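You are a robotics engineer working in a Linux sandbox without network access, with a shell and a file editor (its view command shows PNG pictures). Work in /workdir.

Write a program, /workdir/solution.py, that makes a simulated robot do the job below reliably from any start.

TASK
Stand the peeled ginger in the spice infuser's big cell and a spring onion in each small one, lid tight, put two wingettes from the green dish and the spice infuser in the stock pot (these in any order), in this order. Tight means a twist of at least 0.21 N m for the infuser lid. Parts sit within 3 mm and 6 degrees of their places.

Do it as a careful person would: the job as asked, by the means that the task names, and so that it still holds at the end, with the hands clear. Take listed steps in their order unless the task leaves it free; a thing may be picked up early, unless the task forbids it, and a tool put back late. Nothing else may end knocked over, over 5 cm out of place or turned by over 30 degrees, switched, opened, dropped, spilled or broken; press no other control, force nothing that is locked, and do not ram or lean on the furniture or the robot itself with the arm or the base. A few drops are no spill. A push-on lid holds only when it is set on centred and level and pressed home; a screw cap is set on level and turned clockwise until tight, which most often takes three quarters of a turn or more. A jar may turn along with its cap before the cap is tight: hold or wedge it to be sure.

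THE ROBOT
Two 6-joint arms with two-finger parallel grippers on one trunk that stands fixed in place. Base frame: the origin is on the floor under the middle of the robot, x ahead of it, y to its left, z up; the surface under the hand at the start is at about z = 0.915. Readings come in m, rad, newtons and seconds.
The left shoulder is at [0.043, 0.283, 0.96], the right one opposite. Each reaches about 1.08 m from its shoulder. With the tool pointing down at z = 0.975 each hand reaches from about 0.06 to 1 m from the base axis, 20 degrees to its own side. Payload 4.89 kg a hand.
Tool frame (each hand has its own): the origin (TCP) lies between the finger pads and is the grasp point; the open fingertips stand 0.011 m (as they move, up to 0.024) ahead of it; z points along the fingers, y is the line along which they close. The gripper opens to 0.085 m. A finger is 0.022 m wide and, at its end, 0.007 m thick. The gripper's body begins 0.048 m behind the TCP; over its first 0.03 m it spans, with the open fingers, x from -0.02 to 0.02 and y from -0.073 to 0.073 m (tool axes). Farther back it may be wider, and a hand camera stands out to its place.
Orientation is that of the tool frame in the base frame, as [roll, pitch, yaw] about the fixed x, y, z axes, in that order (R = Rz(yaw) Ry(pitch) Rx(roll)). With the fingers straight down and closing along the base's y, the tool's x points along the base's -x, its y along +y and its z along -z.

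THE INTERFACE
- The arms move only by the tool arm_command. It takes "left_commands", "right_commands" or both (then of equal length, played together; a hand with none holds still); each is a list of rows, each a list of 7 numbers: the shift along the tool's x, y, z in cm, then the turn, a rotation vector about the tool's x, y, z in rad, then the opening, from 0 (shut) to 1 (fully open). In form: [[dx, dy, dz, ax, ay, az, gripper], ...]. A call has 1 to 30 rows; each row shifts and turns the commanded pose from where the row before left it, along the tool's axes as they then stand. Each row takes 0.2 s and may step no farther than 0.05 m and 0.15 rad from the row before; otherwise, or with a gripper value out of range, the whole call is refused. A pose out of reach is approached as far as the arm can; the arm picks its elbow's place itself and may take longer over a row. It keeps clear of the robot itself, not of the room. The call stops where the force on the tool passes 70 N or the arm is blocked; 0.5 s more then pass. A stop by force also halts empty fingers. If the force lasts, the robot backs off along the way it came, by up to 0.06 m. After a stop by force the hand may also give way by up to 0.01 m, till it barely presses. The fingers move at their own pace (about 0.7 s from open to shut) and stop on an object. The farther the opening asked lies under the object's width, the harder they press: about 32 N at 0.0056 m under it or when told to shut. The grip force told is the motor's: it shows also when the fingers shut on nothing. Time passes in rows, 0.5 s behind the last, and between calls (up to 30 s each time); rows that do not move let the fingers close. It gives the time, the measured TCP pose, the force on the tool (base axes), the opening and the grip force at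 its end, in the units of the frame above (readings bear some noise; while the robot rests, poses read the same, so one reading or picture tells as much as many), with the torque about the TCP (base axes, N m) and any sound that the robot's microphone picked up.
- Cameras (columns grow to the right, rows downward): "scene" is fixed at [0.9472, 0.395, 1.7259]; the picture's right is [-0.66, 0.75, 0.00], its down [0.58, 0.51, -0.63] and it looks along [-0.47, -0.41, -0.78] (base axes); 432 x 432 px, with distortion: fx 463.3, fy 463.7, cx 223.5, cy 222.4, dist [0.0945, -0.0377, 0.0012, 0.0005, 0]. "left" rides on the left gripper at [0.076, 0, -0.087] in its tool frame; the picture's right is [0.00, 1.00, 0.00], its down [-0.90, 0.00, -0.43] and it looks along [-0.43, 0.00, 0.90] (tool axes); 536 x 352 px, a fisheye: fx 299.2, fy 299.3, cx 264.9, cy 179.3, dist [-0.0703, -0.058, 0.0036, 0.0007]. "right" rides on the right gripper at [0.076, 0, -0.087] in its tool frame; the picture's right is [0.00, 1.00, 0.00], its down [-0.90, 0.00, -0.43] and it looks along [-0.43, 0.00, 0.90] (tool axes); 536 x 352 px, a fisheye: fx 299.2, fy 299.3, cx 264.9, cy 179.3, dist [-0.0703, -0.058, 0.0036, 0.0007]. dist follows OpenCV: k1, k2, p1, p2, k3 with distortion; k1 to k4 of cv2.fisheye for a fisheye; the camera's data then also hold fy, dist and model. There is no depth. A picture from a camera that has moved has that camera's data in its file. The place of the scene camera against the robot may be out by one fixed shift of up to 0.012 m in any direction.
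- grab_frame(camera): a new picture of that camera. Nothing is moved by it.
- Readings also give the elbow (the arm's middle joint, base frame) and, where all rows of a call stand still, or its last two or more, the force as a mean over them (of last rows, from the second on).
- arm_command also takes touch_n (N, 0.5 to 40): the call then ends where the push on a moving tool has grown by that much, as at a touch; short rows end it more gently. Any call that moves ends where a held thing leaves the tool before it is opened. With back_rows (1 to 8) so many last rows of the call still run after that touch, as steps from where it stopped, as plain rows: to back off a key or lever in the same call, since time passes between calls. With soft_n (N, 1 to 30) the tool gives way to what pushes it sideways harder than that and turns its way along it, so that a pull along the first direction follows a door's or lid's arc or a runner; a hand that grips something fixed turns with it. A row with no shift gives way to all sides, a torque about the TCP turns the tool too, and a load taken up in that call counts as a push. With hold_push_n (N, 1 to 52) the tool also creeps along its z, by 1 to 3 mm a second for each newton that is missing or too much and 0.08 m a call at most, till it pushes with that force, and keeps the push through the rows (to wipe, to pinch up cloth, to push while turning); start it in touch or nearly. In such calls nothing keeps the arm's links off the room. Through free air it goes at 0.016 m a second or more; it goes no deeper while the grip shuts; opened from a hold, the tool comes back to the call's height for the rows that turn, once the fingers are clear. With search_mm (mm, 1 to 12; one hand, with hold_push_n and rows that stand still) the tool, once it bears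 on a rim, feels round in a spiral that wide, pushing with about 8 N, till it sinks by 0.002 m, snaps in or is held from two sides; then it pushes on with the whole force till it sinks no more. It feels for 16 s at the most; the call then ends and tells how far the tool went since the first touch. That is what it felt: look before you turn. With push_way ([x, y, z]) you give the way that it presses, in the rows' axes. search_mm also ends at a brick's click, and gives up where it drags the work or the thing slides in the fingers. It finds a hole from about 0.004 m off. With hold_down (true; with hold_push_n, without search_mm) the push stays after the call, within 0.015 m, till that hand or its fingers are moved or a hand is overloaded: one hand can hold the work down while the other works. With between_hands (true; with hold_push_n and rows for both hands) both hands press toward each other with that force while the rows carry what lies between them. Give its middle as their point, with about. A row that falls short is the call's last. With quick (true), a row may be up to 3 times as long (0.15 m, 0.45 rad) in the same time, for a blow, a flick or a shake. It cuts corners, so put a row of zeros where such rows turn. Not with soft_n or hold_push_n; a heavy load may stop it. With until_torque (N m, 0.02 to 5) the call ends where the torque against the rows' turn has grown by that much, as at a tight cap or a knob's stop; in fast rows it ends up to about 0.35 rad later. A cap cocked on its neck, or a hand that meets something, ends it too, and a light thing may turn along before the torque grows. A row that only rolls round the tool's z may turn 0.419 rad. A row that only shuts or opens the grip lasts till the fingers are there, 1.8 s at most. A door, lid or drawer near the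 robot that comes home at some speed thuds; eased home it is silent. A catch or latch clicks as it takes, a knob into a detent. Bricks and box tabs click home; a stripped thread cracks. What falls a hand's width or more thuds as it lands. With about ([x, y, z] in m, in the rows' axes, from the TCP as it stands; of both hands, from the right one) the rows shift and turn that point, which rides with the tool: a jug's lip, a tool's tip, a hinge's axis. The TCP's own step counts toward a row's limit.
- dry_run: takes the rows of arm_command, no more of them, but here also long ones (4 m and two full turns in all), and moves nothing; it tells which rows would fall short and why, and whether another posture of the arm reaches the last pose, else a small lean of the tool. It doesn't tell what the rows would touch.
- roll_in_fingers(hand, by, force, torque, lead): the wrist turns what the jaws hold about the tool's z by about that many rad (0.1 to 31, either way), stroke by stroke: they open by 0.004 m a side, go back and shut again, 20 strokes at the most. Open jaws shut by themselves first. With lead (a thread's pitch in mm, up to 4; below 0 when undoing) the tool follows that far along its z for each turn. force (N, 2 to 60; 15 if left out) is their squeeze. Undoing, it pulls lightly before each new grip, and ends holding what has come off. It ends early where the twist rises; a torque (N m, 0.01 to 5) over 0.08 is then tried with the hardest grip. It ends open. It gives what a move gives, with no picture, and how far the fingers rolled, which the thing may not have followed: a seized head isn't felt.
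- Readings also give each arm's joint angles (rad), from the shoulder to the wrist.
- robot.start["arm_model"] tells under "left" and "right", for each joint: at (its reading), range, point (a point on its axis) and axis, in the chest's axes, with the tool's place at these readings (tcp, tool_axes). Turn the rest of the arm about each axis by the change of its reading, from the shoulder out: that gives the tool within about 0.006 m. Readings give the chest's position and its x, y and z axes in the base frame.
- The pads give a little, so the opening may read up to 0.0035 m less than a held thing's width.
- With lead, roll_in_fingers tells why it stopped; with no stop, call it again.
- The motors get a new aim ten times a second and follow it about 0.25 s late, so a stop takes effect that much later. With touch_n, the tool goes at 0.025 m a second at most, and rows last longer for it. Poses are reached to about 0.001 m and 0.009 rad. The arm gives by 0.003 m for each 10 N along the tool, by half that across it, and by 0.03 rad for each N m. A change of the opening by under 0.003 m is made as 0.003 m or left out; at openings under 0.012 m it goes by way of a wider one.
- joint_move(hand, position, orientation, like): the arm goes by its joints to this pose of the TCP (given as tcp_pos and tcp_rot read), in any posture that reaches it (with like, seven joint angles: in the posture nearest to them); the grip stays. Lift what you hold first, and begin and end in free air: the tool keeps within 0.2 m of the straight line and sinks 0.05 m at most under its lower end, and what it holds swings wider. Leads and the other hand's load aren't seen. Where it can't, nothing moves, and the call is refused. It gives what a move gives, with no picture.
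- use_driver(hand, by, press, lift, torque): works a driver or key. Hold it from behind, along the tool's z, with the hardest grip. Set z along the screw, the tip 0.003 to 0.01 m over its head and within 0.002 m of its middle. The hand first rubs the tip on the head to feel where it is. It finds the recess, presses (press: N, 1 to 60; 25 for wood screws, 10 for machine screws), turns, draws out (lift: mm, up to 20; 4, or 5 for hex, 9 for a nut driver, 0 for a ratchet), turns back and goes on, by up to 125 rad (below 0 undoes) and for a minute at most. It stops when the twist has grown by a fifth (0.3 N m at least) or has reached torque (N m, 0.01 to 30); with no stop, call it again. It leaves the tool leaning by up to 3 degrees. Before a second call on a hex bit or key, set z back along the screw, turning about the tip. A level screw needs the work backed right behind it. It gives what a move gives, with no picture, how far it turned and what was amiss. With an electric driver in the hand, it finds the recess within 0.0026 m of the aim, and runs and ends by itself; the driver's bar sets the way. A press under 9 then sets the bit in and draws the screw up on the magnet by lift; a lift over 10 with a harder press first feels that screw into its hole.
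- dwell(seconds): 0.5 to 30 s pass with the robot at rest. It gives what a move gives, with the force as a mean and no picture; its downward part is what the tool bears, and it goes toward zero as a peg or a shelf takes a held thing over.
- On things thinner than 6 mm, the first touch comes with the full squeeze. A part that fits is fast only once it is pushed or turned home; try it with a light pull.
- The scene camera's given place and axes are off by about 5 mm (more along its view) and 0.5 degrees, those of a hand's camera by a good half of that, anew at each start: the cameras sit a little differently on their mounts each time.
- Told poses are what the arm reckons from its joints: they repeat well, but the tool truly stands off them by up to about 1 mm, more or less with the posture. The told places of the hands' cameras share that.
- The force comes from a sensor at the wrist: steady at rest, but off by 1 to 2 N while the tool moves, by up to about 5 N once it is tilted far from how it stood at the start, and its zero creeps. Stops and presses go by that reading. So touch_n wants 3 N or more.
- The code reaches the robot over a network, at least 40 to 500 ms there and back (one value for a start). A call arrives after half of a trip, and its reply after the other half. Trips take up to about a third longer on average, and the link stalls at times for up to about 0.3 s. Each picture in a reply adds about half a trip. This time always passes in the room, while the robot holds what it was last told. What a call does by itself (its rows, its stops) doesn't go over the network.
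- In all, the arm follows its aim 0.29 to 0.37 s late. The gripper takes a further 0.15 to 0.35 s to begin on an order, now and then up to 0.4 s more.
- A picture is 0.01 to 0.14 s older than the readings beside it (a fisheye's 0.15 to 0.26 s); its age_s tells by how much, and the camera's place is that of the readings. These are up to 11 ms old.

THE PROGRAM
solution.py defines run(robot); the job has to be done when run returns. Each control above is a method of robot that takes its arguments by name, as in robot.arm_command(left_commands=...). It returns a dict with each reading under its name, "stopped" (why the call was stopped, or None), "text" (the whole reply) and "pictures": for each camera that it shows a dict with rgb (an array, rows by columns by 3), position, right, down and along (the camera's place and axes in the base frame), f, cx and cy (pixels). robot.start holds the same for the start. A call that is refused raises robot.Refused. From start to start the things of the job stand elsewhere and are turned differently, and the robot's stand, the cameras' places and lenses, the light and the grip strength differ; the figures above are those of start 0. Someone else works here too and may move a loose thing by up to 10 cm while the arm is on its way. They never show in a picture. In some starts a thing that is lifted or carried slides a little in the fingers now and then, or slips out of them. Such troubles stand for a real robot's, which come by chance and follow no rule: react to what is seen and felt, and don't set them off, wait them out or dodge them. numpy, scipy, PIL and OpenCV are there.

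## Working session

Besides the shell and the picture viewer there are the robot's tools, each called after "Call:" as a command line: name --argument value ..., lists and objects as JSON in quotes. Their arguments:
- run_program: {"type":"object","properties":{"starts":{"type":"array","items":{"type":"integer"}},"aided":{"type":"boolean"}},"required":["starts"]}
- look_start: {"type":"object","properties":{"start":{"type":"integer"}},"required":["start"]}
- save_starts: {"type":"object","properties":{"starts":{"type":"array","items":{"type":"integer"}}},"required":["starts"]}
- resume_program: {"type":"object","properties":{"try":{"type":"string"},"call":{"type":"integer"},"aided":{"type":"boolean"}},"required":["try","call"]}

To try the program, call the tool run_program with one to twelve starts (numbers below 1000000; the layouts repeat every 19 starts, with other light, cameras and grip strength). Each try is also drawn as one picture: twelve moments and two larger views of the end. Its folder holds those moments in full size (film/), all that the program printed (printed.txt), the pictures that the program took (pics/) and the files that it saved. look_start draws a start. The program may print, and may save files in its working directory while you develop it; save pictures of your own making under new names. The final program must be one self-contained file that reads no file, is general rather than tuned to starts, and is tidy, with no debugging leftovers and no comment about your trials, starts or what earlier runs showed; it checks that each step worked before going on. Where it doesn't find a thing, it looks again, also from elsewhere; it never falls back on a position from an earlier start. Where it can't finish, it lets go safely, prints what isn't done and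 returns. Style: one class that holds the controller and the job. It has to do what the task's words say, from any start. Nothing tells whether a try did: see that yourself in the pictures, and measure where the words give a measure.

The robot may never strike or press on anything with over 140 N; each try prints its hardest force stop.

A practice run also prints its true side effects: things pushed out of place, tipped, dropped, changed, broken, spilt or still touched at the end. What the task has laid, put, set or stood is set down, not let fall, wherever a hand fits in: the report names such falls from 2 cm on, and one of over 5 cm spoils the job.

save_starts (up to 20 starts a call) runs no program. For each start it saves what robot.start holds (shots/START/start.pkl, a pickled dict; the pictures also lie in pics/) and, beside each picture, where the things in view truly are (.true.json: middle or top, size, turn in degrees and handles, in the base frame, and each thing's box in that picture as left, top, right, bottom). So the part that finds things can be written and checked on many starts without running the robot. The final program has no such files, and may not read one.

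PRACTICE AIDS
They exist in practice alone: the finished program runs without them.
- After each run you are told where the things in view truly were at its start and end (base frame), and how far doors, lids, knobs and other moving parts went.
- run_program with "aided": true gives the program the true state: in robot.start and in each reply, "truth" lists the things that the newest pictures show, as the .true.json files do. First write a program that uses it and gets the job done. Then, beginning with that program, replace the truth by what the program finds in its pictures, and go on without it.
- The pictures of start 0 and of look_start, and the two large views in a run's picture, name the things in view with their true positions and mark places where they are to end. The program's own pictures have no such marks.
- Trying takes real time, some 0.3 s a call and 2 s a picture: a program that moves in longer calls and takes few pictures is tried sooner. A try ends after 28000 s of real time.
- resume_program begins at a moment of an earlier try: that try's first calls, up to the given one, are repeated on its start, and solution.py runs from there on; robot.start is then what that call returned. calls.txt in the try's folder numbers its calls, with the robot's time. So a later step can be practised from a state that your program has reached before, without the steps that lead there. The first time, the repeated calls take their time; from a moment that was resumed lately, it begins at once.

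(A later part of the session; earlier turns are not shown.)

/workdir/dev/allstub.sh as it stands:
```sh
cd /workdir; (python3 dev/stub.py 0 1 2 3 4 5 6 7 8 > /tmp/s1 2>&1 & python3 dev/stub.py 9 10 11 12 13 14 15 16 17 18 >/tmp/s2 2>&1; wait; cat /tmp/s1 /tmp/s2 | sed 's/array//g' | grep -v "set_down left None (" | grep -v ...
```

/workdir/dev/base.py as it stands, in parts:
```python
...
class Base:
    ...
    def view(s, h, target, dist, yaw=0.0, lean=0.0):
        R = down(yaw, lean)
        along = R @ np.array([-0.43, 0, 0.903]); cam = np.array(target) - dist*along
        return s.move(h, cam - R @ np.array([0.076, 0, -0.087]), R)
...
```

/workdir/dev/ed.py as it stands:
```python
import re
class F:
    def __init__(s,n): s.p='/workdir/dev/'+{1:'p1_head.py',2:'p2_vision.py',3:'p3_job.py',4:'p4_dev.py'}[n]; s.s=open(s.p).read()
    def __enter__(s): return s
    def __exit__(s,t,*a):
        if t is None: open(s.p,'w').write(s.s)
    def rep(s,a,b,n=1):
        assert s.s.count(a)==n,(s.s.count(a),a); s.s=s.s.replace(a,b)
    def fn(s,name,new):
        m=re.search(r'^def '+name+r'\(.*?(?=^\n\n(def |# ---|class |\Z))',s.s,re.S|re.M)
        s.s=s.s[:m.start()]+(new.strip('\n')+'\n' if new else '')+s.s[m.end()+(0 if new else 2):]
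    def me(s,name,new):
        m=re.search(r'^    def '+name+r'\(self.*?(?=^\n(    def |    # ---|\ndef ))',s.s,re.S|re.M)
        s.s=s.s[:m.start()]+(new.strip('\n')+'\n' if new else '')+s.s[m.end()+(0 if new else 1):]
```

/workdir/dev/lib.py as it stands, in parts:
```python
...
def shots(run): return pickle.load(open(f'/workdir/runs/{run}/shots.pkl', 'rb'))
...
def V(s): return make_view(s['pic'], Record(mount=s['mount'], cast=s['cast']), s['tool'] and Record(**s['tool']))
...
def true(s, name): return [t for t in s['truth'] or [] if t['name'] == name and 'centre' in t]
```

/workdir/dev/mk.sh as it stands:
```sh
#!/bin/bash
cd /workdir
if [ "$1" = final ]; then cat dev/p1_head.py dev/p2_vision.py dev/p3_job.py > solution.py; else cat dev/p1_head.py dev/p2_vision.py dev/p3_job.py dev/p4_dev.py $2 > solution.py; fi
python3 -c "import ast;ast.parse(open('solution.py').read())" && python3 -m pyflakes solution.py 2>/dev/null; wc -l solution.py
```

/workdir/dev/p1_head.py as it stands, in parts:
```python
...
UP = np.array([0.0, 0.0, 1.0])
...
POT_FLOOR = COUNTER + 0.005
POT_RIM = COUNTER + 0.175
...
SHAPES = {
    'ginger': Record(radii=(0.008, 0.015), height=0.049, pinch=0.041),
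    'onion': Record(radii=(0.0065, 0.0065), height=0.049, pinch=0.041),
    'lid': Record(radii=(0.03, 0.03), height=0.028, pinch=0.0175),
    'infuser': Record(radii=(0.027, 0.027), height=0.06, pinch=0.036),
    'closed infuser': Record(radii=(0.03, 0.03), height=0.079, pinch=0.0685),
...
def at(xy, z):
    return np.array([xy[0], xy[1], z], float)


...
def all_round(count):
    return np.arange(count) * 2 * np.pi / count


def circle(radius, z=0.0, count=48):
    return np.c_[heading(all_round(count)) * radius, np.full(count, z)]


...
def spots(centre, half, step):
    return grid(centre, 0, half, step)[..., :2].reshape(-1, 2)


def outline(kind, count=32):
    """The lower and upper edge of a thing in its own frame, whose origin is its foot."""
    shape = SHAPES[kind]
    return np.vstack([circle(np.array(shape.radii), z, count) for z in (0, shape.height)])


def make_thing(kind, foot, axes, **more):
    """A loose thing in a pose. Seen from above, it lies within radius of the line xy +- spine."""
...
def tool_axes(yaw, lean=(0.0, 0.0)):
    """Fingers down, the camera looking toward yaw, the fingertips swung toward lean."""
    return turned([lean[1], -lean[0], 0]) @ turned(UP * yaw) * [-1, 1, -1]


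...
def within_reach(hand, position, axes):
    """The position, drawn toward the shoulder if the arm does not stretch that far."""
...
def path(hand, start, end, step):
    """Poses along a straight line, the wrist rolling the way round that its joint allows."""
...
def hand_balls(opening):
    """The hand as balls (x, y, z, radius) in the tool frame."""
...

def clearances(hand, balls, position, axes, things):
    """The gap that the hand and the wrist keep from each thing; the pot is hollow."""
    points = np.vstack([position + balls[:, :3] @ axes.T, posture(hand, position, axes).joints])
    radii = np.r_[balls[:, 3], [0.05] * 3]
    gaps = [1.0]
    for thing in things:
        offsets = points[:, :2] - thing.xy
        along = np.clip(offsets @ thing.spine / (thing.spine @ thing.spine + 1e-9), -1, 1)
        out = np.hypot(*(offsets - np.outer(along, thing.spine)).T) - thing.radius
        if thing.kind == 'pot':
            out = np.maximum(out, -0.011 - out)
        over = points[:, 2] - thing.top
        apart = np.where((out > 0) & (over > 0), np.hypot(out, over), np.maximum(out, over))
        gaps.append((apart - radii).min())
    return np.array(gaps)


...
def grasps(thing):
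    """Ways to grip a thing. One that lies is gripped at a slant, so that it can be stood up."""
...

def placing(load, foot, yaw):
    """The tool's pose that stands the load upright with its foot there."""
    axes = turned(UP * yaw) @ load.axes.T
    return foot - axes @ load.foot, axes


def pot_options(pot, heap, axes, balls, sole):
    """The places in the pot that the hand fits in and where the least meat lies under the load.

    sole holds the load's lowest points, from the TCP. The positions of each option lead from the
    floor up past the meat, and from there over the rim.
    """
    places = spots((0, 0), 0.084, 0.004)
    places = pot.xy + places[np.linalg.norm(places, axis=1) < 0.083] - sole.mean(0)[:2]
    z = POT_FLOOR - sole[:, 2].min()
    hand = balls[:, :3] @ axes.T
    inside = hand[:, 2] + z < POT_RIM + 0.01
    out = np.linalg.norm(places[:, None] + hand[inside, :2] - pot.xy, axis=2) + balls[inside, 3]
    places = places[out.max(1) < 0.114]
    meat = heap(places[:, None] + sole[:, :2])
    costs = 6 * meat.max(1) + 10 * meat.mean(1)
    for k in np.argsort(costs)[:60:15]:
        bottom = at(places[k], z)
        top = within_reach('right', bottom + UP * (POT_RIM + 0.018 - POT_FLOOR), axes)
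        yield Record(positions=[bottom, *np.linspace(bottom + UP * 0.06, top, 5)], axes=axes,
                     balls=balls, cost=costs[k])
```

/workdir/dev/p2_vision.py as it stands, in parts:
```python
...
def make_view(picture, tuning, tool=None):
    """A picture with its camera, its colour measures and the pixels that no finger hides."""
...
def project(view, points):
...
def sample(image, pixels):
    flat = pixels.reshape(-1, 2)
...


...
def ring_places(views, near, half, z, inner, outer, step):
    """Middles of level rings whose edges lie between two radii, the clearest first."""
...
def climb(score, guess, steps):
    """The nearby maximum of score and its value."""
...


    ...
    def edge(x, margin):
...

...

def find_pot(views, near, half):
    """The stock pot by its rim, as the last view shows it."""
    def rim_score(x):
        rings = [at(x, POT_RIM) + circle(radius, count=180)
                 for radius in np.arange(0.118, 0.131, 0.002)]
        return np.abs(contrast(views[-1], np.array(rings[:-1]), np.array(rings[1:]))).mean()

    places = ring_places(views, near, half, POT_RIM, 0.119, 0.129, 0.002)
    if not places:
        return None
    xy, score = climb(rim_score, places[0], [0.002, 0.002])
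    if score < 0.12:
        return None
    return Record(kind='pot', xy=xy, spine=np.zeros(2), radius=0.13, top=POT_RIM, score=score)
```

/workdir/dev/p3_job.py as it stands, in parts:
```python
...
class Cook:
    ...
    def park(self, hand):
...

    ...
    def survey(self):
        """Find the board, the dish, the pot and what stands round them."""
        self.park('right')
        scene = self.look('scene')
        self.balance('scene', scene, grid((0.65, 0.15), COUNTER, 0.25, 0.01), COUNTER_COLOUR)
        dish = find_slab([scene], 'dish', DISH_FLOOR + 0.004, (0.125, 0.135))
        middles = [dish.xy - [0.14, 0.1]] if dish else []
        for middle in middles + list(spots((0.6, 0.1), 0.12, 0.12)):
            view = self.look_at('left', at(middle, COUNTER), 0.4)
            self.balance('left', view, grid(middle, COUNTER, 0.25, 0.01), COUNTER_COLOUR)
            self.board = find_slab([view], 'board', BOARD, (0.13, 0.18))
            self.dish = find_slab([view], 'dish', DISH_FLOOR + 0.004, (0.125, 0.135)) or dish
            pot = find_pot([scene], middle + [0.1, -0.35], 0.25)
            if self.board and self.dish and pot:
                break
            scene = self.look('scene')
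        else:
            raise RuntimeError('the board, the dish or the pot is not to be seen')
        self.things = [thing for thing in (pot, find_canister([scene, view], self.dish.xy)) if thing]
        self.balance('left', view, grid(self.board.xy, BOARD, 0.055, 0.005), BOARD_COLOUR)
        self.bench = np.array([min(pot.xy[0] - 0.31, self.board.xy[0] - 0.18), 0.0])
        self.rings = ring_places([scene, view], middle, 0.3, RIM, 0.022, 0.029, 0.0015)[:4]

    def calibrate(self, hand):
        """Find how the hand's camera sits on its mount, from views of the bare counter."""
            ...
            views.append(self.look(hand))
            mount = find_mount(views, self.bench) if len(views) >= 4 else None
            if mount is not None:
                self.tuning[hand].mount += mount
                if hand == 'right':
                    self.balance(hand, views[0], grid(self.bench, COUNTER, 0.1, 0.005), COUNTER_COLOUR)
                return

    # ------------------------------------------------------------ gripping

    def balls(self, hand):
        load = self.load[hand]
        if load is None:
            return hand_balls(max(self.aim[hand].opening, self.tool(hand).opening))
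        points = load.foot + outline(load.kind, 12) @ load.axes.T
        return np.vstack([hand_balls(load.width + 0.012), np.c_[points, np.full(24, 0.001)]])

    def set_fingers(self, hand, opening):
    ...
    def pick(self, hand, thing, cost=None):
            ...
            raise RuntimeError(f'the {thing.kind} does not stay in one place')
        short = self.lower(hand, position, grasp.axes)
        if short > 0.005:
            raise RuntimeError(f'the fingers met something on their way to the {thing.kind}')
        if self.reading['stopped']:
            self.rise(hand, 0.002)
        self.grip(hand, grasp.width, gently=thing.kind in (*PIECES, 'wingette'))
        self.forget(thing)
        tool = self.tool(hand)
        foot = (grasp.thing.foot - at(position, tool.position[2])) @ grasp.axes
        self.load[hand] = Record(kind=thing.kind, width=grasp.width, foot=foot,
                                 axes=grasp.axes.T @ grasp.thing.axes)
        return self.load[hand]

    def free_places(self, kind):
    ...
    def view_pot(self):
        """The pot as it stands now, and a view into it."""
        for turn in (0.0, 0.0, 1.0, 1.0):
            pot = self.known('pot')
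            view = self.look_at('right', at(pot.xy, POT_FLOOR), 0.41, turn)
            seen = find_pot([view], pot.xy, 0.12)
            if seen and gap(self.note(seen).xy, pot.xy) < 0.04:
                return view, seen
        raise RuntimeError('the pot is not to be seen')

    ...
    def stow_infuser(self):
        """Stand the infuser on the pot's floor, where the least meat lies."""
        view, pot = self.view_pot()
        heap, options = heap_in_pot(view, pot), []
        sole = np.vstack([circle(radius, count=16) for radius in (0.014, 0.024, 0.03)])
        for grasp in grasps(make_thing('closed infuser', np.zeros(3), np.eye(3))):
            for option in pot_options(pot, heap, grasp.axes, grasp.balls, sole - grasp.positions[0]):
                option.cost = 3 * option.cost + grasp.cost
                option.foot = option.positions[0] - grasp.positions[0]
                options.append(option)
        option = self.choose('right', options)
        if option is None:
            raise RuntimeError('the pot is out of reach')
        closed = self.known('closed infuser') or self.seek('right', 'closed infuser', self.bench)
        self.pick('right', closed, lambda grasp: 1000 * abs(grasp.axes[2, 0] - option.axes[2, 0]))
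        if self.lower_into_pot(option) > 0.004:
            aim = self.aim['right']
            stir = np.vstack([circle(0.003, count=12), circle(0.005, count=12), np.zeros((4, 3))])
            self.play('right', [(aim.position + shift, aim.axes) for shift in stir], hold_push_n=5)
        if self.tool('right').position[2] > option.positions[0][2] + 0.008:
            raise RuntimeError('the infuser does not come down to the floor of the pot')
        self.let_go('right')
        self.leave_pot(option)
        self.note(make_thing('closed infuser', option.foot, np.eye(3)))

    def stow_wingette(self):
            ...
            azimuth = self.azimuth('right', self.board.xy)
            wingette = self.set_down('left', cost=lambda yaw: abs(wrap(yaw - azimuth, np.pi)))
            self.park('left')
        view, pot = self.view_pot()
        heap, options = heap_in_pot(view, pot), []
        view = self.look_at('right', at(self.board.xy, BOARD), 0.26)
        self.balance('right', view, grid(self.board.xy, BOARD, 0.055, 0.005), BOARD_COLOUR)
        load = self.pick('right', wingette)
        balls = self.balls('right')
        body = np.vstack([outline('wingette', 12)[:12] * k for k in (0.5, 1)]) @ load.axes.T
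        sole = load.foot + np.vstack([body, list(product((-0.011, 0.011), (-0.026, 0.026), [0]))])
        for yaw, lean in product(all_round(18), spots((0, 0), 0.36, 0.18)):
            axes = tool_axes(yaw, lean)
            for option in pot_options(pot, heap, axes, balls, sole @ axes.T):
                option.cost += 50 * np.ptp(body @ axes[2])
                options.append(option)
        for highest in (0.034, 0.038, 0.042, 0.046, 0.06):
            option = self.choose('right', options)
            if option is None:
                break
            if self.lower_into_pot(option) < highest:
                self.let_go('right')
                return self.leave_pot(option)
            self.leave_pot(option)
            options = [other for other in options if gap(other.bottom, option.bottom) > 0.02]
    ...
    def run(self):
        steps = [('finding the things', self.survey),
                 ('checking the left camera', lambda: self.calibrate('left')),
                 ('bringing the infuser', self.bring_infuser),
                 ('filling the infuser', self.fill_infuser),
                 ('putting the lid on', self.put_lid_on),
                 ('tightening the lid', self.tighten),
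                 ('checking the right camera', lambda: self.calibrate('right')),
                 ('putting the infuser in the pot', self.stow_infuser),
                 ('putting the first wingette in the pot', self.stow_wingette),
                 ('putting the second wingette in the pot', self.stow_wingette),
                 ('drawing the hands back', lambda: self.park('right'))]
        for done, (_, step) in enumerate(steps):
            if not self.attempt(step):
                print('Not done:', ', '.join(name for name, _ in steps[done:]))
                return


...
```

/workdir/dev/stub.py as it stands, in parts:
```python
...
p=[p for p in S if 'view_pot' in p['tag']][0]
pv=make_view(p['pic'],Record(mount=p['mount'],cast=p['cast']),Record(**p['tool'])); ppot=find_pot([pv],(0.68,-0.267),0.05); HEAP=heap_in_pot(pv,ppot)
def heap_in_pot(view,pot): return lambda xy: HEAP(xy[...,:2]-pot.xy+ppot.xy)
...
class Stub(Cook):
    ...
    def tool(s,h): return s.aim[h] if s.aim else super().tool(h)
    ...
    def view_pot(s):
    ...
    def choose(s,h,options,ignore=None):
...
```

View /tmp/s.png

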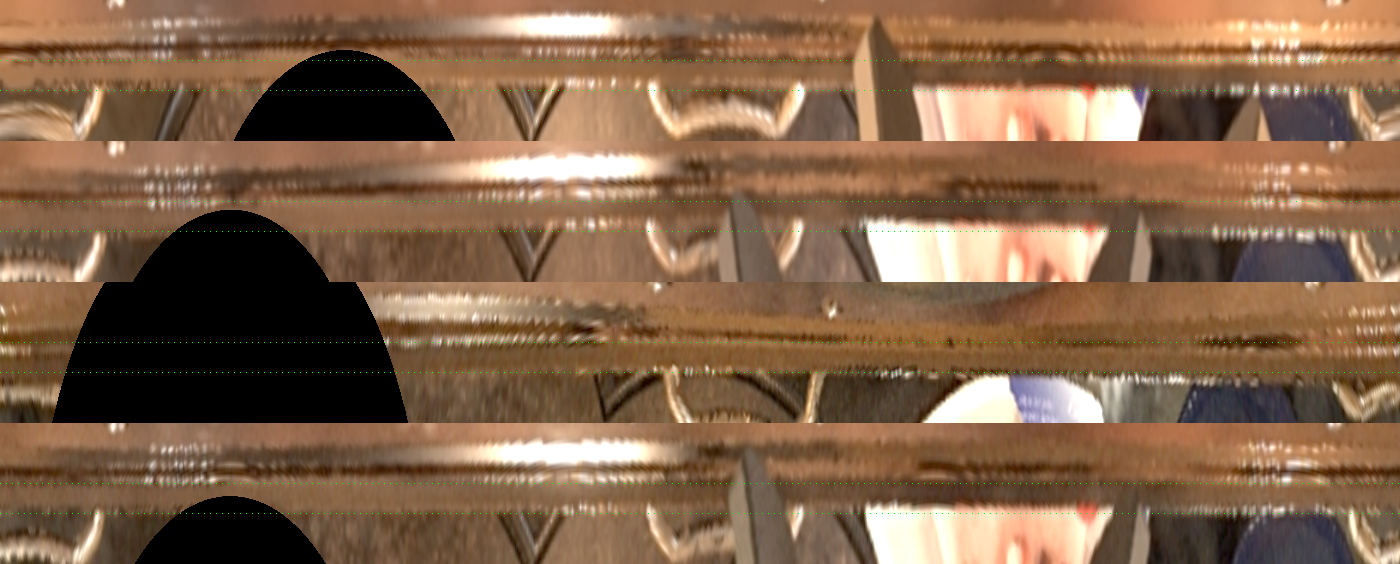

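```bash
cd /workdir && python3 - <<'EOF'
exec(open('dev/ed.py').read())
with F(2) as f:
    f.s=f.s[:f.s.index('def find_pot(')]+'''def find_pot(view, near, half):
    """The stock pot by its rim: a plain flange with a change of colour at its outer edge."""
    def rim_score(xy):
        rings = [circle(radius, count=180) for radius in (0.1215, 0.1245, 0.129)]
        pixels = project(view, at(xy, POT_RIM) + rings)
        colours = [sample(image, pixels) for image in (view.light, 3 * view.warm, 2 * view.tint)]
        change = np.tanh(np.linalg.norm(np.diff(colours, axis=1), axis=0) / 0.4)
        return np.mean((change[1] - change[0]) * sample(view.clear, pixels).min(0))

    fits = [climb(rim_score, max(spots(xy, 0.015, 0.003), key=rim_score), [0.002] * 2)
            for xy in ring_places([view], near, half, POT_RIM, 0.119, 0.129, 0.002)[:2]]
    xy, score = max(fits, key=lambda fit: fit[1], default=(None, 0))
    if score < 0.1:
        return None
    return Record(kind='pot', xy=xy, spine=np.zeros(2), radius=0.13, top=POT_RIM, score=score)


'''
with F(3) as f:
    f.rep("find_pot([scene],","find_pot(scene,"); f.rep("find_pot([view],","find_pot(view,")
EOF
cat > dev/t_pot.py <<'EOF'
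exec(open('/workdir/dev/lib.py').read())
import json
runs=sorted(sum([glob.glob(f'/workdir/runs/{p}*') for p in sys.argv[1:]],[]))
for r in runs:
    r=os.path.basename(r)
    for s in shots(r):
        if 'view_pot' in s['tag']:
            v=V(s); c=np.array(true(s,'stock pot')[0]['centre'][:2]); p=find_pot(v,c+0.02,0.12); print(r,s['n'],p and (((p.xy-c)*1000).round(1),round(p.score,2)))
if not runs:
  for n in range(39):
    st=pickle.load(open(f'/workdir/shots/{n}/start.pkl','rb'))
    v=make_view(st['pictures']['scene'],Record(mount=np.zeros(6),cast=np.zeros(2)))
    T=[t for j in (n%19,n%19+19) for c in ('scene','left','right') for t in json.load(open(f'/workdir/shots/{j}/pics/000_{c}.true.json'))['things'] if 'centre' in t]
    W=np.mean(np.unique([t['centre'] for t in T if t['name']=='wingette'],axis=0),0)[:2]; c=np.round((W-[0.03,0.433]-[0.68,-0.217])/0.05)*0.05+[0.68,-0.217]
    p=find_pot(v,W+[-0.04,-0.45],0.25); print(n,p and (((p.xy-c)*1000).round(0).tolist(),round(p.score,2)),end='; ')
EOF
python3 dev/t_pot.py 013 014; python3 dev/t_pot.py
```

```text
013_start2 117 (array([ 0.4, -0.9]), 0.29)
014_start11 116 (array([ 2.8, -2.2]), 0.2)
014_start11 139 (array([ 1.9, -0.1]), 0.25)
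014_start11 163 (array([ 0.8, -0.2]), 0.25)
014_start13 115 (array([0.2, 1. ]), 0.34)
014_start13 139 (array([0.3, 1.1]), 0.34)
014_start13 164 (array([-0. ,  0.7]), 0.33)
014_start7 162 (array([1.4, 1.3]), 0.37)
014_start7 194 (array([-0.1,  1.6]), 0.32)
014_start7 218 (array([-0.2,  1.7]), 0.33)
0 ([14.0, -5.0], 0.37); 1 ([7.0, -0.0], 0.41); 2 ([12.0, 4.0], 0.4); 3 ([4.0, 1.0], 0.44); 4 ([4.0, 4.0], 0.39); 5 ([-3.0, 18.0], 0.46); 6 ([-13.0, 12.0], 0.35); 7 ([6.0, 10.0], 0.36); 8 ([8.0, -4.0], 0.42); 9 ([25.0, 45.0], 0.26); 10 ([5.0, -7.0], 0.48); 11 ([-1.0, -11.0], 0.38); 12 ([-26.0, 28.0], 0.37); 13 ([9.0, 2.0], 0.44); 14 ([-3.0, 18.0], 0.25); 15 ([13.0, -1.0], 0.34); 16 ([2.0, -9.0], 0.38); 17 ([4.0, -2.0], 0.47); 18 ([6.0, -4.0], 0.33); 19 ([-6.0, -0.0], 0.42); 20 ([15.0, 7.0], 0.35); 21 ([-15.0, -6.0], 0.39); 22 ([-15.0, 8.0], 0.54); 23 ([-10.0, 1.0], 0.56); 24 ([5.0, 18.0], 0.44); 25 ([12.0, 4.0], 0.31); 26 ([3.0, 10.0], 0.39); 27 ([-3.0, -2.0], 0.39); 28 ([-14.0, 6.0], 0.38); 29 ([-1.0, 7.0], 0.33); 30 ([-11.0, 18.0], 0.23); 31 ([3.0, 12.0], 0.39); 32 ([6.0, -6.0], 0.28); 33 ([8.0, -3.0], 0.5); 34 ([1.0, -8.0], 0.5); 35 ([3.0, 7.0], 0.36); 36 ([8.0, -1.0], 0.41); 37 ([7.0, 1.0], 0.39); 38 ([-6.0, -15.0], 0.44); 
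```

```bash
cd /workdir && python3 - <<'EOF'
exec(open('dev/ed.py').read())
with F(1) as f:
    f.rep("def clearances(",'''def loaded_balls(load):
    points = load.foot + outline(load.kind, 16) @ load.axes.T
    return np.vstack([hand_balls(load.width + 0.012), np.c_[points, np.zeros(32)]])


def clearances(''')
    f.rep("def placing(",'''def load_of(grasp):
    """What the hand holds after that grasp, with its foot and its axes in the tool frame."""
    thing = grasp.thing
    return Record(kind=thing.kind, width=grasp.width, axes=grasp.axes.T @ thing.axes,
                  foot=(thing.foot - grasp.positions[0]) @ grasp.axes)


def placing(''')
    f.s=f.s[:f.s.index('def pot_options')]+'''def pot_options(pot, load, axes, sole, cost):
    """The cheapest places in the pot that the hand fits in with these axes.

    cost is given the sole, the load's lowest points, at each place. The positions of an option
    lead from the floor up past the meat, and from there over the rim.
    """
    balls, foot, sole = loaded_balls(load), axes @ load.foot, sole @ (axes @ load.axes).T
    z = POT_FLOOR - foot[2] - sole[:, 2].min()
    places = spots((0, 0), 0.072, 0.003)
    places = places[np.linalg.norm(places, axis=1) < 0.083]
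    inside = balls[balls[:, :3] @ axes[2] + z < POT_RIM + 0.01]
    out = np.linalg.norm(places[:, None] + (inside[:, :3] @ axes.T - foot)[:, :2], axis=2)
    places = places[(out + inside[:, 3]).max(1) < 0.114]
    costs = cost(pot.xy + places[:, None] + sole[:, :2])
    for k in np.argsort(costs)[:80:20]:
        bottom = at(pot.xy + places[k] - foot[:2], z)
        top = at(bottom[:2] - 0.3 * places[k], z + POT_RIM + 0.018 - POT_FLOOR)
        way_out = np.linspace(bottom + UP * 0.06, within_reach('right', top, axes), 5)
        yield Record(positions=[bottom, *way_out], axes=axes, balls=balls, cost=costs[k],
                     xy=pot.xy + places[k])


'''
with F(3) as f:
    f.me('balls','''
    def balls(self, hand):
        if self.load[hand]:
            return loaded_balls(self.load[hand])
        return hand_balls(max(self.aim[hand].opening, self.tool(hand).opening))
''')
    a=f.s.index("        tool = self.tool(hand)\n        foot = (grasp.thing.foot"); b=f.s.index("        return self.load[hand]\n")
    f.s=f.s[:a]+'''        position[2] = self.tool(hand).position[2]
        self.load[hand] = load_of(grasp)
'''+f.s[b:]
    a=f.s.index("        sole = np.vstack([circle(radius, count=16)"); b=f.s.index("        option = self.choose('right', options)\n        if option is None:\n            raise RuntimeError('the pot is out")
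    f.s=f.s[:a]+'''        sole = np.vstack([circle(radius, count=16) for radius in (0.014, 0.022, 0.027)])
        for grasp in grasps(make_thing('closed infuser', np.zeros(3), np.eye(3))):
            options += pot_options(pot, load_of(grasp), grasp.axes, sole,
                                   lambda points: grasp.cost + 60 * np.sqrt(heap(points)).mean(1))
'''+f.s[b:]
    f.rep("'closed infuser', option.foot,","'closed infuser', at(option.xy, POT_FLOOR),")
    a=f.s.index("        balls = self.balls('right')\n        body"); b=f.s.index("        for highest in")
    f.s=f.s[:a]+'''        sole = np.vstack([*(circle(np.multiply(SHAPES['wingette'].radii, k), count=12) for k in (0.5, 0.9)),
                          *product((-0.011, 0.011), (-0.026, 0.026), [0])])
        for yaw, lean in product(all_round(18), spots((0, 0), 0.36, 0.18)):
            axes = tool_axes(yaw, lean)
            tilt = np.hypot(*(axes @ load.axes)[:2, 2])
            options += pot_options(pot, load, axes, sole,
                                   lambda points: 4 * tilt + 14 * np.cbrt((heap(points) ** 3).mean(1)))
'''+f.s[b:]
    f.rep("""                 ('checking the left camera', lambda: self.calibrate('left')),
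""","""                 ('checking the cameras', self.check_cameras),
""")
    f.rep("""                 ('checking the right camera', lambda: self.calibrate('right')),
""","")
    f.rep("""    # ------------------------------------------------------------ gripping
""",'''    def check_cameras(self):
        self.park('left')
        self.calibrate('right')
        self.view_pot()
        self.park('right')
        self.calibrate('left')

    # ------------------------------------------------------------ gripping
''')
EOF
sed -i 's/find_pot(\[pv\]/find_pot(pv/' dev/stub.py; time bash dev/allstub.sh | grep -v "set_down\|plan_grasp" | uniq | sed 's/array//g'
```

```text
0 [ 0.68  -0.217]
   stow_wingette right None (([-0.054,  0.018]), 2.79, ([-0., -0.]), 'cost', 3.48) 0.0s
1 [ 0.73  -0.317]
   stow_wingette right None (([-0.054,  0.018]), 2.79, ([-0., -0.]), 'cost', 3.39) 0.0s
2 [ 0.68  -0.267]
   stow_wingette right None (([-0.054,  0.018]), 2.79, ([-0., -0.]), 'cost', 3.48) 0.0s
3 [ 0.68  -0.167]
   stow_wingette right None (([-0.054,  0.018]), 2.79, ([-0., -0.]), 'cost', 3.48) 0.0s
4 [ 0.68  -0.267]
   stow_wingette right None (([-0.054,  0.018]), 2.79, ([-0., -0.]), 'cost', 3.48) 0.0s
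5 [ 0.721 -0.254]
   stow_wingette right None (([-0.054,  0.018]), 2.79, ([-0., -0.]), 'cost', 3.48) 0.0s
6 [ 0.83  -0.217]
   stow_wingette right None (([-0.054,  0.018]), 2.79, ([-0., -0.]), 'cost', 3.48) 0.0s
7 [ 0.78  -0.167]
   stow_wingette right None (([-0.054,  0.018]), 2.79, ([-0., -0.]), 'cost', 3.48) 0.0s
8 [ 0.78  -0.267]
   stow_wingette right None (([-0.054,  0.018]), 2.79, ([-0., -0.]), 'cost', 3.39) 0.0s
9 [ 0.88  -0.217]
   stow_wingette right None (([-0.008, -0.005]), -1.75, ([0.18, 0.18]), 'cost', 4.19) 0.1s
10 [ 0.73  -0.167]
   stow_wingette right None (([-0.054,  0.018]), 2.79, ([-0., -0.]), 'cost', 3.48) 0.0s
11 [ 0.88  -0.117]
   stow_wingette right None (([-0.008, -0.007]), -1.75, ([0.18, 0.18]), 'cost', 4.61) 0.0s
12 [ 0.88  -0.217]
   stow_wingette right None (([-0.008, -0.005]), -1.75, ([0.18, 0.18]), 'cost', 4.19) 0.0s
13 [ 0.83  -0.267]
   stow_wingette right None (([-0.054,  0.018]), 2.79, ([-0., -0.]), 'cost', 3.5) 0.0s
14 [ 0.78  -0.267]
   stow_wingette right None (([-0.054,  0.018]), 2.79, ([-0., -0.]), 'cost', 3.48) 0.0s
15 [ 0.68  -0.217]
   stow_wingette right None (([-0.054,  0.018]), 2.79, ([-0., -0.]), 'cost', 3.48) 0.0s
16 [ 0.88  -0.267]
   stow_wingette right None (([-0.054,  0.018]), 2.79, ([-0., -0.]), 'cost', 3.5) 0.0s
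    REACH left ['lower', 'pick', 'stow_wingette'] 0.81 1.76
   stow_wingette right None (([-0.054,  0.018]), 2.79, ([-0., -0.]), 'cost', 3.5) 0.0s
17 [ 0.78  -0.167]
   stow_wingette right None (([-0.054,  0.018]), 2.79, ([-0., -0.]), 'cost', 3.48) 0.0s
18 [ 0.78  -0.167]
   stow_wingette right None (([-0.054,  0.018]), 2.79, ([-0., -0.]), 'cost', 3.48) 0.0s
real	1m45.058s
user	3m9.878s
sys	0m0.284s
```

```bash
cd /workdir && cat dev/allstub.sh; python3 dev/stub.py 0 6 9 11 16 | grep -v "set_down\|plan_grasp\|stow_wingette" | sed 's/array//g'; dev/mk.sh dev
```

```text
cd /workdir; (python3 dev/stub.py 0 1 2 3 4 5 6 7 8 > /tmp/s1 2>&1 & python3 dev/stub.py 9 10 11 12 13 14 15 16 17 18 >/tmp/s2 2>&1; wait; cat /tmp/s1 /tmp/s2 | sed 's/array//g' | grep -v "set_down left None (" | grep -v "closed infuser (\|stow_infuser r" | uniq -w 60 | grep -E "${1:-.}" | head -70)
0 [ 0.68  -0.217]
   stow_infuser right None (([0.051, 0.06 ]), -2.36, ([0.141, 0.141]), 'cost', 3.69) 0.0s
6 [ 0.83  -0.217]
   stow_infuser right None (([0.051, 0.06 ]), -2.36, ([0.141, 0.141]), 'cost', 3.55) 0.0s
9 [ 0.88  -0.217]
   stow_infuser right None (([0.049, 0.058]), -2.36, ([0.212, 0.212]), 'cost', 4.15) 0.0s
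11 [ 0.88  -0.117]
   stow_infuser right None (([0.046, 0.058]), -2.62, ([0.346, 0.2  ]), 'cost', 4.79) 0.0s
16 [ 0.88  -0.267]
   stow_infuser right None (([0.049, 0.058]), -2.36, ([0.212, 0.212]), 'cost', 4.29) 0.0s
1436 solution.py
```

Call:
run_program --starts '[19,20,22,23,24,25,27,28,29,30,31,34]' --aided true

```text
start 19: the program ran to its end; ended at 530 s after 205 calls; force stops 0; side effects: none; picture: runs/015_start19/film.png
truly, at the start (base frame, m): spice infuser middle [0.407, 0.123, 0.945], turned -98.0 degrees; peeled ginger piece middle [0.6, 0.155, 0.947], turned 0.0 degrees; spring onion piece middle [0.522, 0.157, 0.947], turned -90.0 degrees; spring onion piece middle [0.522, 0.107, 0.947], turned -90.0 degrees; spring onion piece middle [0.586, 0.103, 0.947], turned -90.0 degrees; infuser lid middle [0.56, 0.228, 0.937], turned -90.0 degrees; wingette middle [0.742, 0.218, 0.931], turned -86.0 degrees; wingette middle [0.678, 0.218, 0.931], turned -94.0 degrees; trivet middle [0.62, 0.39, 0.924], turned -90.0 degrees; pot holder middle [0.623, 0.618, 0.918], its own corners [[0.534, 0.711, 0.919], [0.529, 0.534, 0.918], [0.706, 0.527, 0.919], [0.712, 0.704, 0.918]], 100% lying open; stock pot middle [0.68, -0.217, 1.003], turned -90.0 degrees; chicken wing middle [0.633, -0.254, 0.94]; garlic bulb middle [0.82, 0.48, 0.941], turned -90.0 degrees; small white board middle [0.56, 0.175, 0.919], turned -90.0 degrees; ginger root middle [0.82, 0.37, 0.929], turned -70.0 degrees; green dish middle [0.71, 0.218, 0.921], turned -90.0 degrees
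truly, at the end (base frame, m): wingette middle [0.669, -0.263, 0.933], turned 119.0 degrees; trivet middle [0.62, 0.39, 0.924], turned -90.0 degrees; chicken wing middle [0.578, -0.582, 0.937]; chicken wing middle [0.636, -0.478, 0.938]; foam meat tray middle [0.623, -0.531, 0.938], turned -97.0 degrees; soaked meat pad middle [0.622, -0.533, 0.922], its own corners [[0.566, -0.391, 0.921], [0.529, -0.647, 0.921], [0.669, -0.67, 0.928], [0.708, -0.418, 0.925]], 100% lying open; small white board middle [0.56, 0.175, 0.919], turned -90.0 degrees; top pantry drawers pan drawer middle [0.447, -0.43, 0.782], slid to 0.0 (shut 0.0, open 0.475); chicken wing middle [0.692, -0.494, 0.943]; chicken wing middle [0.655, -0.587, 0.938]; stock pot middle [0.68, -0.203, 1.003], turned -86.0 degrees; pot holder middle [0.623, 0.618, 0.918], its own corners [[0.534, 0.711, 0.919], [0.529, 0.534, 0.918], [0.706, 0.527, 0.919], [0.712, 0.704, 0.918]], 100% lying open
truly, parts that move: left rear knob turns from 180 (shut) to 0 (open) degrees: 180 at the start, 180 to 180 on the way, 180 at the end; left front knob turns from 180 (shut) to 0 (open) degrees: 180 at the start, 180 to 180 on the way, 180 at the end; top pantry drawers pan drawer slides from 0 (shut) to 475 (open) mm: 0 at the start, 0 to 0 on the way, 0 at the end
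rasp left (array([0.7405, 0.2185, 0.946 ]), (-1.5009831567151235, array([0., 0.])), 'cost', 0.19, 'gap', 0.0691) 0.0s
[183 459s]   spot wingette (array([0.7405, 0.2185]), 'yaw', -86, 'tilt', 0.0, {'score': 0.8861}, 'err [-1.5  0.5] true z 0.931 yaw -86.0 tilt 0')
[183 459s]   choose plan_grasp left (array([0.7405, 0.2185, 0.946 ]), (-1.5009831567151235, array([0., 0.])), 'cost', 0.0, 'gap', 0.0691) 0.0s
[184 464s]      left ['move', 'lower'] 20 {'touch_n': 4} off [-0.4  0.4  0.4] z 0.9464 F [-0.5, 2.1, -0.2] Mz 0.0 w 0.0506 0.1 
[185 466s]      left ['move', 'set_fingers'] 1 {} off [-0.2  0.3  0.5] z 0.9466 F [-0.2, 1.9, 0.4] Mz 0.0 w 0.0333 5.7 
[185 466s]   choose set_down left (array([0.539 , 0.132 , 0.9496]), (-2.356194490192345, array([0., 0.])), 'cost', 2.39, 'gap', 0.0444) 0.0s
[187 472s]      left ['move', 'lower'] 15 {'touch_n': 3} off [ 0.4 -0.2  5.9] z 0.9495 F [-0.3, 1.4, 0.7] Mz 0.01 w 0.0333 5.4  row 14 (left hand): the force on the tool changed by as much as 
[188 473s]      left ['move', 'set_fingers'] 1 {} off [ 0.3 -0.2  0. ] z 0.9495 F [-0.3, 1.2, -0.1] Mz 0.0 w 0.0493 0.0 
[191 484s]    SHORT right [ 0.7051 -0.2482  1.2277] [ 0.7044 -0.2451  1.2281]
[194 487s]   choose plan_grasp right (array([0.539, 0.132, 0.949]), (0.7853981633974483, array([0., 0.])), 'cost', 0.23, 'gap', 0.0439) 0.0s
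[196 492s]   spot wingette (array([0.539, 0.134]), 'yaw', 42, 'tilt', 0.0, {'score': 0.8694}, 'err [-0.  3.] true z 0.934 yaw -136.0 tilt 0')
[196 492s]   choose plan_grasp right (array([0.539, 0.134, 0.949]), (0.7330382858376184, array([0., 0.])), 'cost', 0.01, 'gap', 0.0401) 0.0s
[197 497s]      right ['move', 'lower'] 20 {'touch_n': 4} off [ 1.4 -0.3  1. ] z 0.95 F [-0.3, 0.7, 0.1] Mz -0.01 w 0.0499 0.0 
[198 499s]      right ['move', 'set_fingers'] 1 {} off [ 1.1 -0.2  1. ] z 0.9502 F [-0.3, 0.7, -0.3] Mz 0.0 w 0.0333 6.8 
[198 499s]   choose stow_wingette right (array([ 0.675 , -0.2608,  0.9559]), (-1.0471975511965985, array([-0.18, -0.36])), 'cost', 4.44, 'gap', 0.018) 0.0s
[200 514s]      right ['move', 'lower_into_pot'] 26 {'touch_n': 5} off [ 0.   0.8 -0.5] z 1.0154 F [-0.2, -1.2, -0.7] Mz -0.03 w 0.0333 6.6 
[202 522s]      right ['move', 'lower'] 34 {'touch_n': 4} off [2.1 1.6 4.1] z 0.955 F [-0.4, -0.3, 0.7] Mz -0.03 w 0.0333 6.9  row 4 (right hand): the force on the tool changed by as much as 
[203 523s]      right ['move', 'set_fingers'] 1 {} off [ 0.8  0.9 -0.1] z 0.9549 F [-1.0, -0.1, 1.6] Mz -0.03 w 0.0451 0.1 
[204 527s] STEP <lambda>

start 20: the program ran to its end; ended at 685 s after 244 calls; force stops 0; side effects: none; picture: runs/015_start20/film.png
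truly, at the start (base frame, m): spice infuser middle [0.64, -0.098, 0.945], turned 24.0 degrees; peeled ginger piece middle [0.623, 0.054, 0.947], turned -6.0 degrees; spring onion piece middle [0.545, 0.064, 0.947], turned -96.0 degrees; spring onion piece middle [0.54, 0.015, 0.947], turned -96.0 degrees; spring onion piece middle [0.603, 0.004, 0.947], turned -96.0 degrees; infuser lid middle [0.559, 0.148, 0.937], turned -11.0 degrees; wingette middle [0.724, 0.115, 0.931], turned -94.0 degrees; wingette middle [0.788, 0.116, 0.931], turned -86.0 degrees; stock pot middle [0.73, -0.317, 1.003], turned -90.0 degrees; trivet middle [0.67, 0.29, 0.924], turned -90.0 degrees; small white board middle [0.585, 0.078, 0.919], turned -96.0 degrees; salt canister lid middle [0.838, -0.023, 1.06], turned -28.0 degrees; chicken wing middle [0.789, -0.311, 0.936]; green dish middle [0.756, 0.115, 0.921], turned -90.0 degrees; red salt canister middle [0.838, -0.023, 0.989], turned -28.0 degrees
truly, at the end (base frame, m): infuser lid middle [0.8, -0.239, 0.985], turned -124.0 degrees; wingette middle [0.674, -0.292, 0.931], turned 151.0 degrees; top left drawers drawer middle [0.498, 0.415, 0.784], slid to 0.0 (shut 0.0, open 0.475); trivet middle [0.67, 0.29, 0.924], turned -90.0 degrees; pot holder middle [0.673, 0.518, 0.918], its own corners [[0.584, 0.611, 0.919], [0.579, 0.434, 0.918], [0.756, 0.427, 0.919], [0.762, 0.604, 0.918]], 100% lying open; top pantry drawers pan drawer middle [0.497, -0.53, 0.782], slid to 0.0 (shut 0.0, open 0.475); chicken wing middle [0.686, -0.578, 0.938]; stock pot middle [0.748, -0.301, 1.003], turned -88.0 degrees; chicken wing middle [0.628, -0.682, 0.937]
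truly, parts that move: top left drawers drawer slides from 0 (shut) to 475 (open) mm: 0 at the start, 0 to 0 on the way, 0 at the end; left rear knob turns from 180 (shut) to 0 (open) degrees: 180 at the start, 180 to 180 on the way, 180 at the end; left front knob turns from 180 (shut) to 0 (open) degrees: 180 at the start, 180 to 180 on the way, 180 at the end; top pantry drawers pan drawer slides from 0 (shut) to 475 (open) mm: 0 at the start, 0 to 0 on the way, 0 at the end
, {'score': 0.8108}, 'err [1.8 0.8] true z 0.934 yaw -136.0 tilt 0')
[219 602s]   choose plan_grasp left (array([0.5638, 0.0368, 0.949 ]), (0.7330382858376184, array([0., 0.])), 'cost', 0.06, 'gap', 0.1821) 0.0s
[221 606s]   spot wingette (array([0.5638, 0.0378]), 'yaw', 42, 'tilt', 0.0, {'score': 0.7959}, 'err [1.8 1.8] true z 0.934 yaw -136.0 tilt 0')
[221 606s]   choose plan_grasp left (array([0.5638, 0.0378, 0.949 ]), (0.7330382858376184, array([0., 0.])), 'cost', 0.0, 'gap', 0.183) 0.0s
[222 612s]      left ['move', 'lower'] 20 {'touch_n': 4} off [0.3 0.3 0. ] z 0.949 F [-0.1, -0.8, -0.2] Mz -0.01 w 0.0503 0.0 
[223 613s]      left ['move', 'set_fingers'] 1 {} off [0.2 0.1 0. ] z 0.949 F [-0.1, -0.3, -0.1] Mz 0.0 w 0.0326 4.4 
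[223 613s]   choose set_down left (array([0.5648, 0.0378, 0.949 ]), (0.7853981633974483, array([0., 0.])), 'cost', 1.86, 'gap', 0.1834) 0.0s
[225 619s]      left ['move', 'lower'] 16 {'touch_n': 3} off [0.4 0.1 6. ] z 0.949 F [-0.2, -0.8, -0.3] Mz 0.0 w 0.0326 4.5  row 15 (left hand): the force on the tool changed by as much as 
[226 620s]      left ['move', 'set_fingers'] 1 {} off [0.2 0.  0. ] z 0.949 F [0.0, -0.8, -0.8] Mz 0.0 w 0.049 0.1 
[232 633s]   choose plan_grasp right (array([0.5648, 0.0378, 0.949 ]), (-2.3561944901923453, array([0., 0.])), 'cost', 0.11, 'gap', 0.1179) 0.0s
[234 637s]   spot wingette (array([0.5618, 0.0368]), 'yaw', 58, 'tilt', 0.0, {'score': 0.5678}, 'err [-1.2  0.8] true z 0.934 yaw -133.0 tilt 0')
[234 637s]   choose plan_grasp right (array([0.5618, 0.0368, 0.949 ]), (-2.129301687433082, array([0., 0.])), 'cost', 0.03, 'gap', 0.1191) 0.0s
[235 642s]      right ['move', 'lower'] 20 {'touch_n': 4} off [1.1 0.9 1. ] z 0.95 F [0.5, -0.6, 0.5] Mz 0.0 w 0.05 0.1 
[236 644s]      right ['move', 'set_fingers'] 1 {} off [0.9 0.8 0.9] z 0.9501 F [0.2, -0.6, 1.0] Mz 0.0 w 0.0333 5.7 
[236 644s]   choose stow_wingette right (array([ 0.6815, -0.294 ,  0.9524]), (2.792526803190927, array([-0.18, -0.  ])), 'cost', 4.26, 'gap', 0.0102) 0.0s
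[239 665s]      right ['move', 'lower_into_pot'] 26 {'touch_n': 5} off [-0.2  0.5 -0.4] z 1.012 F [0.0, -0.1, 0.0] Mz 0.02 w 0.0333 4.8 
[241 674s]      right ['move', 'lower'] 34 {'touch_n': 4} off [-0.9  0.8  6.4] z 0.9538 F [-1.0, -0.4, 2.9] Mz -0.02 w 0.0333 5.6  row 4 (right hand): the force on the tool changed by as much as 
[242 675s]      right ['move', 'set_fingers'] 1 {} off [-2.   0.1 -0.2] z 0.9536 F [-0.4, -0.6, 1.8] Mz -0.01 w 0.0452 0.3 
[243 679s] STEP <lambda>

start 22: the program ran to its end; ended at 388 s after 208 calls; force stops 0; side effects: none; picture: runs/015_start22/film.png
truly, at the start (base frame, m): spice infuser middle [0.683, 0.103, 0.945], turned 92.0 degrees; peeled ginger piece middle [0.571, 0.193, 0.947], turned -4.0 degrees; spring onion piece middle [0.494, 0.2, 0.947], turned -94.0 degrees; spring onion piece middle [0.49, 0.15, 0.947], turned -94.0 degrees; spring onion piece middle [0.554, 0.142, 0.947], turned -94.0 degrees; infuser lid middle [0.536, 0.268, 0.937], turned -94.0 degrees; wingette middle [0.665, 0.262, 0.931], turned -95.0 degrees; wingette middle [0.729, 0.261, 0.931], turned -87.0 degrees; small white board middle [0.533, 0.216, 0.919], turned -94.0 degrees; trivet middle [0.62, 0.44, 0.924], turned -90.0 degrees; green dish middle [0.697, 0.261, 0.921], turned -91.0 degrees; salt canister lid middle [0.789, 0.127, 1.06], turned -28.0 degrees; red salt canister middle [0.789, 0.127, 0.989], turned -28.0 degrees; ginger root middle [0.82, 0.42, 0.929], turned -70.0 degrees; stock pot middle [0.68, -0.167, 1.003], turned -90.0 degrees; oyster sauce cap middle [0.94, 0.36, 1.101], turned -90.0 degrees
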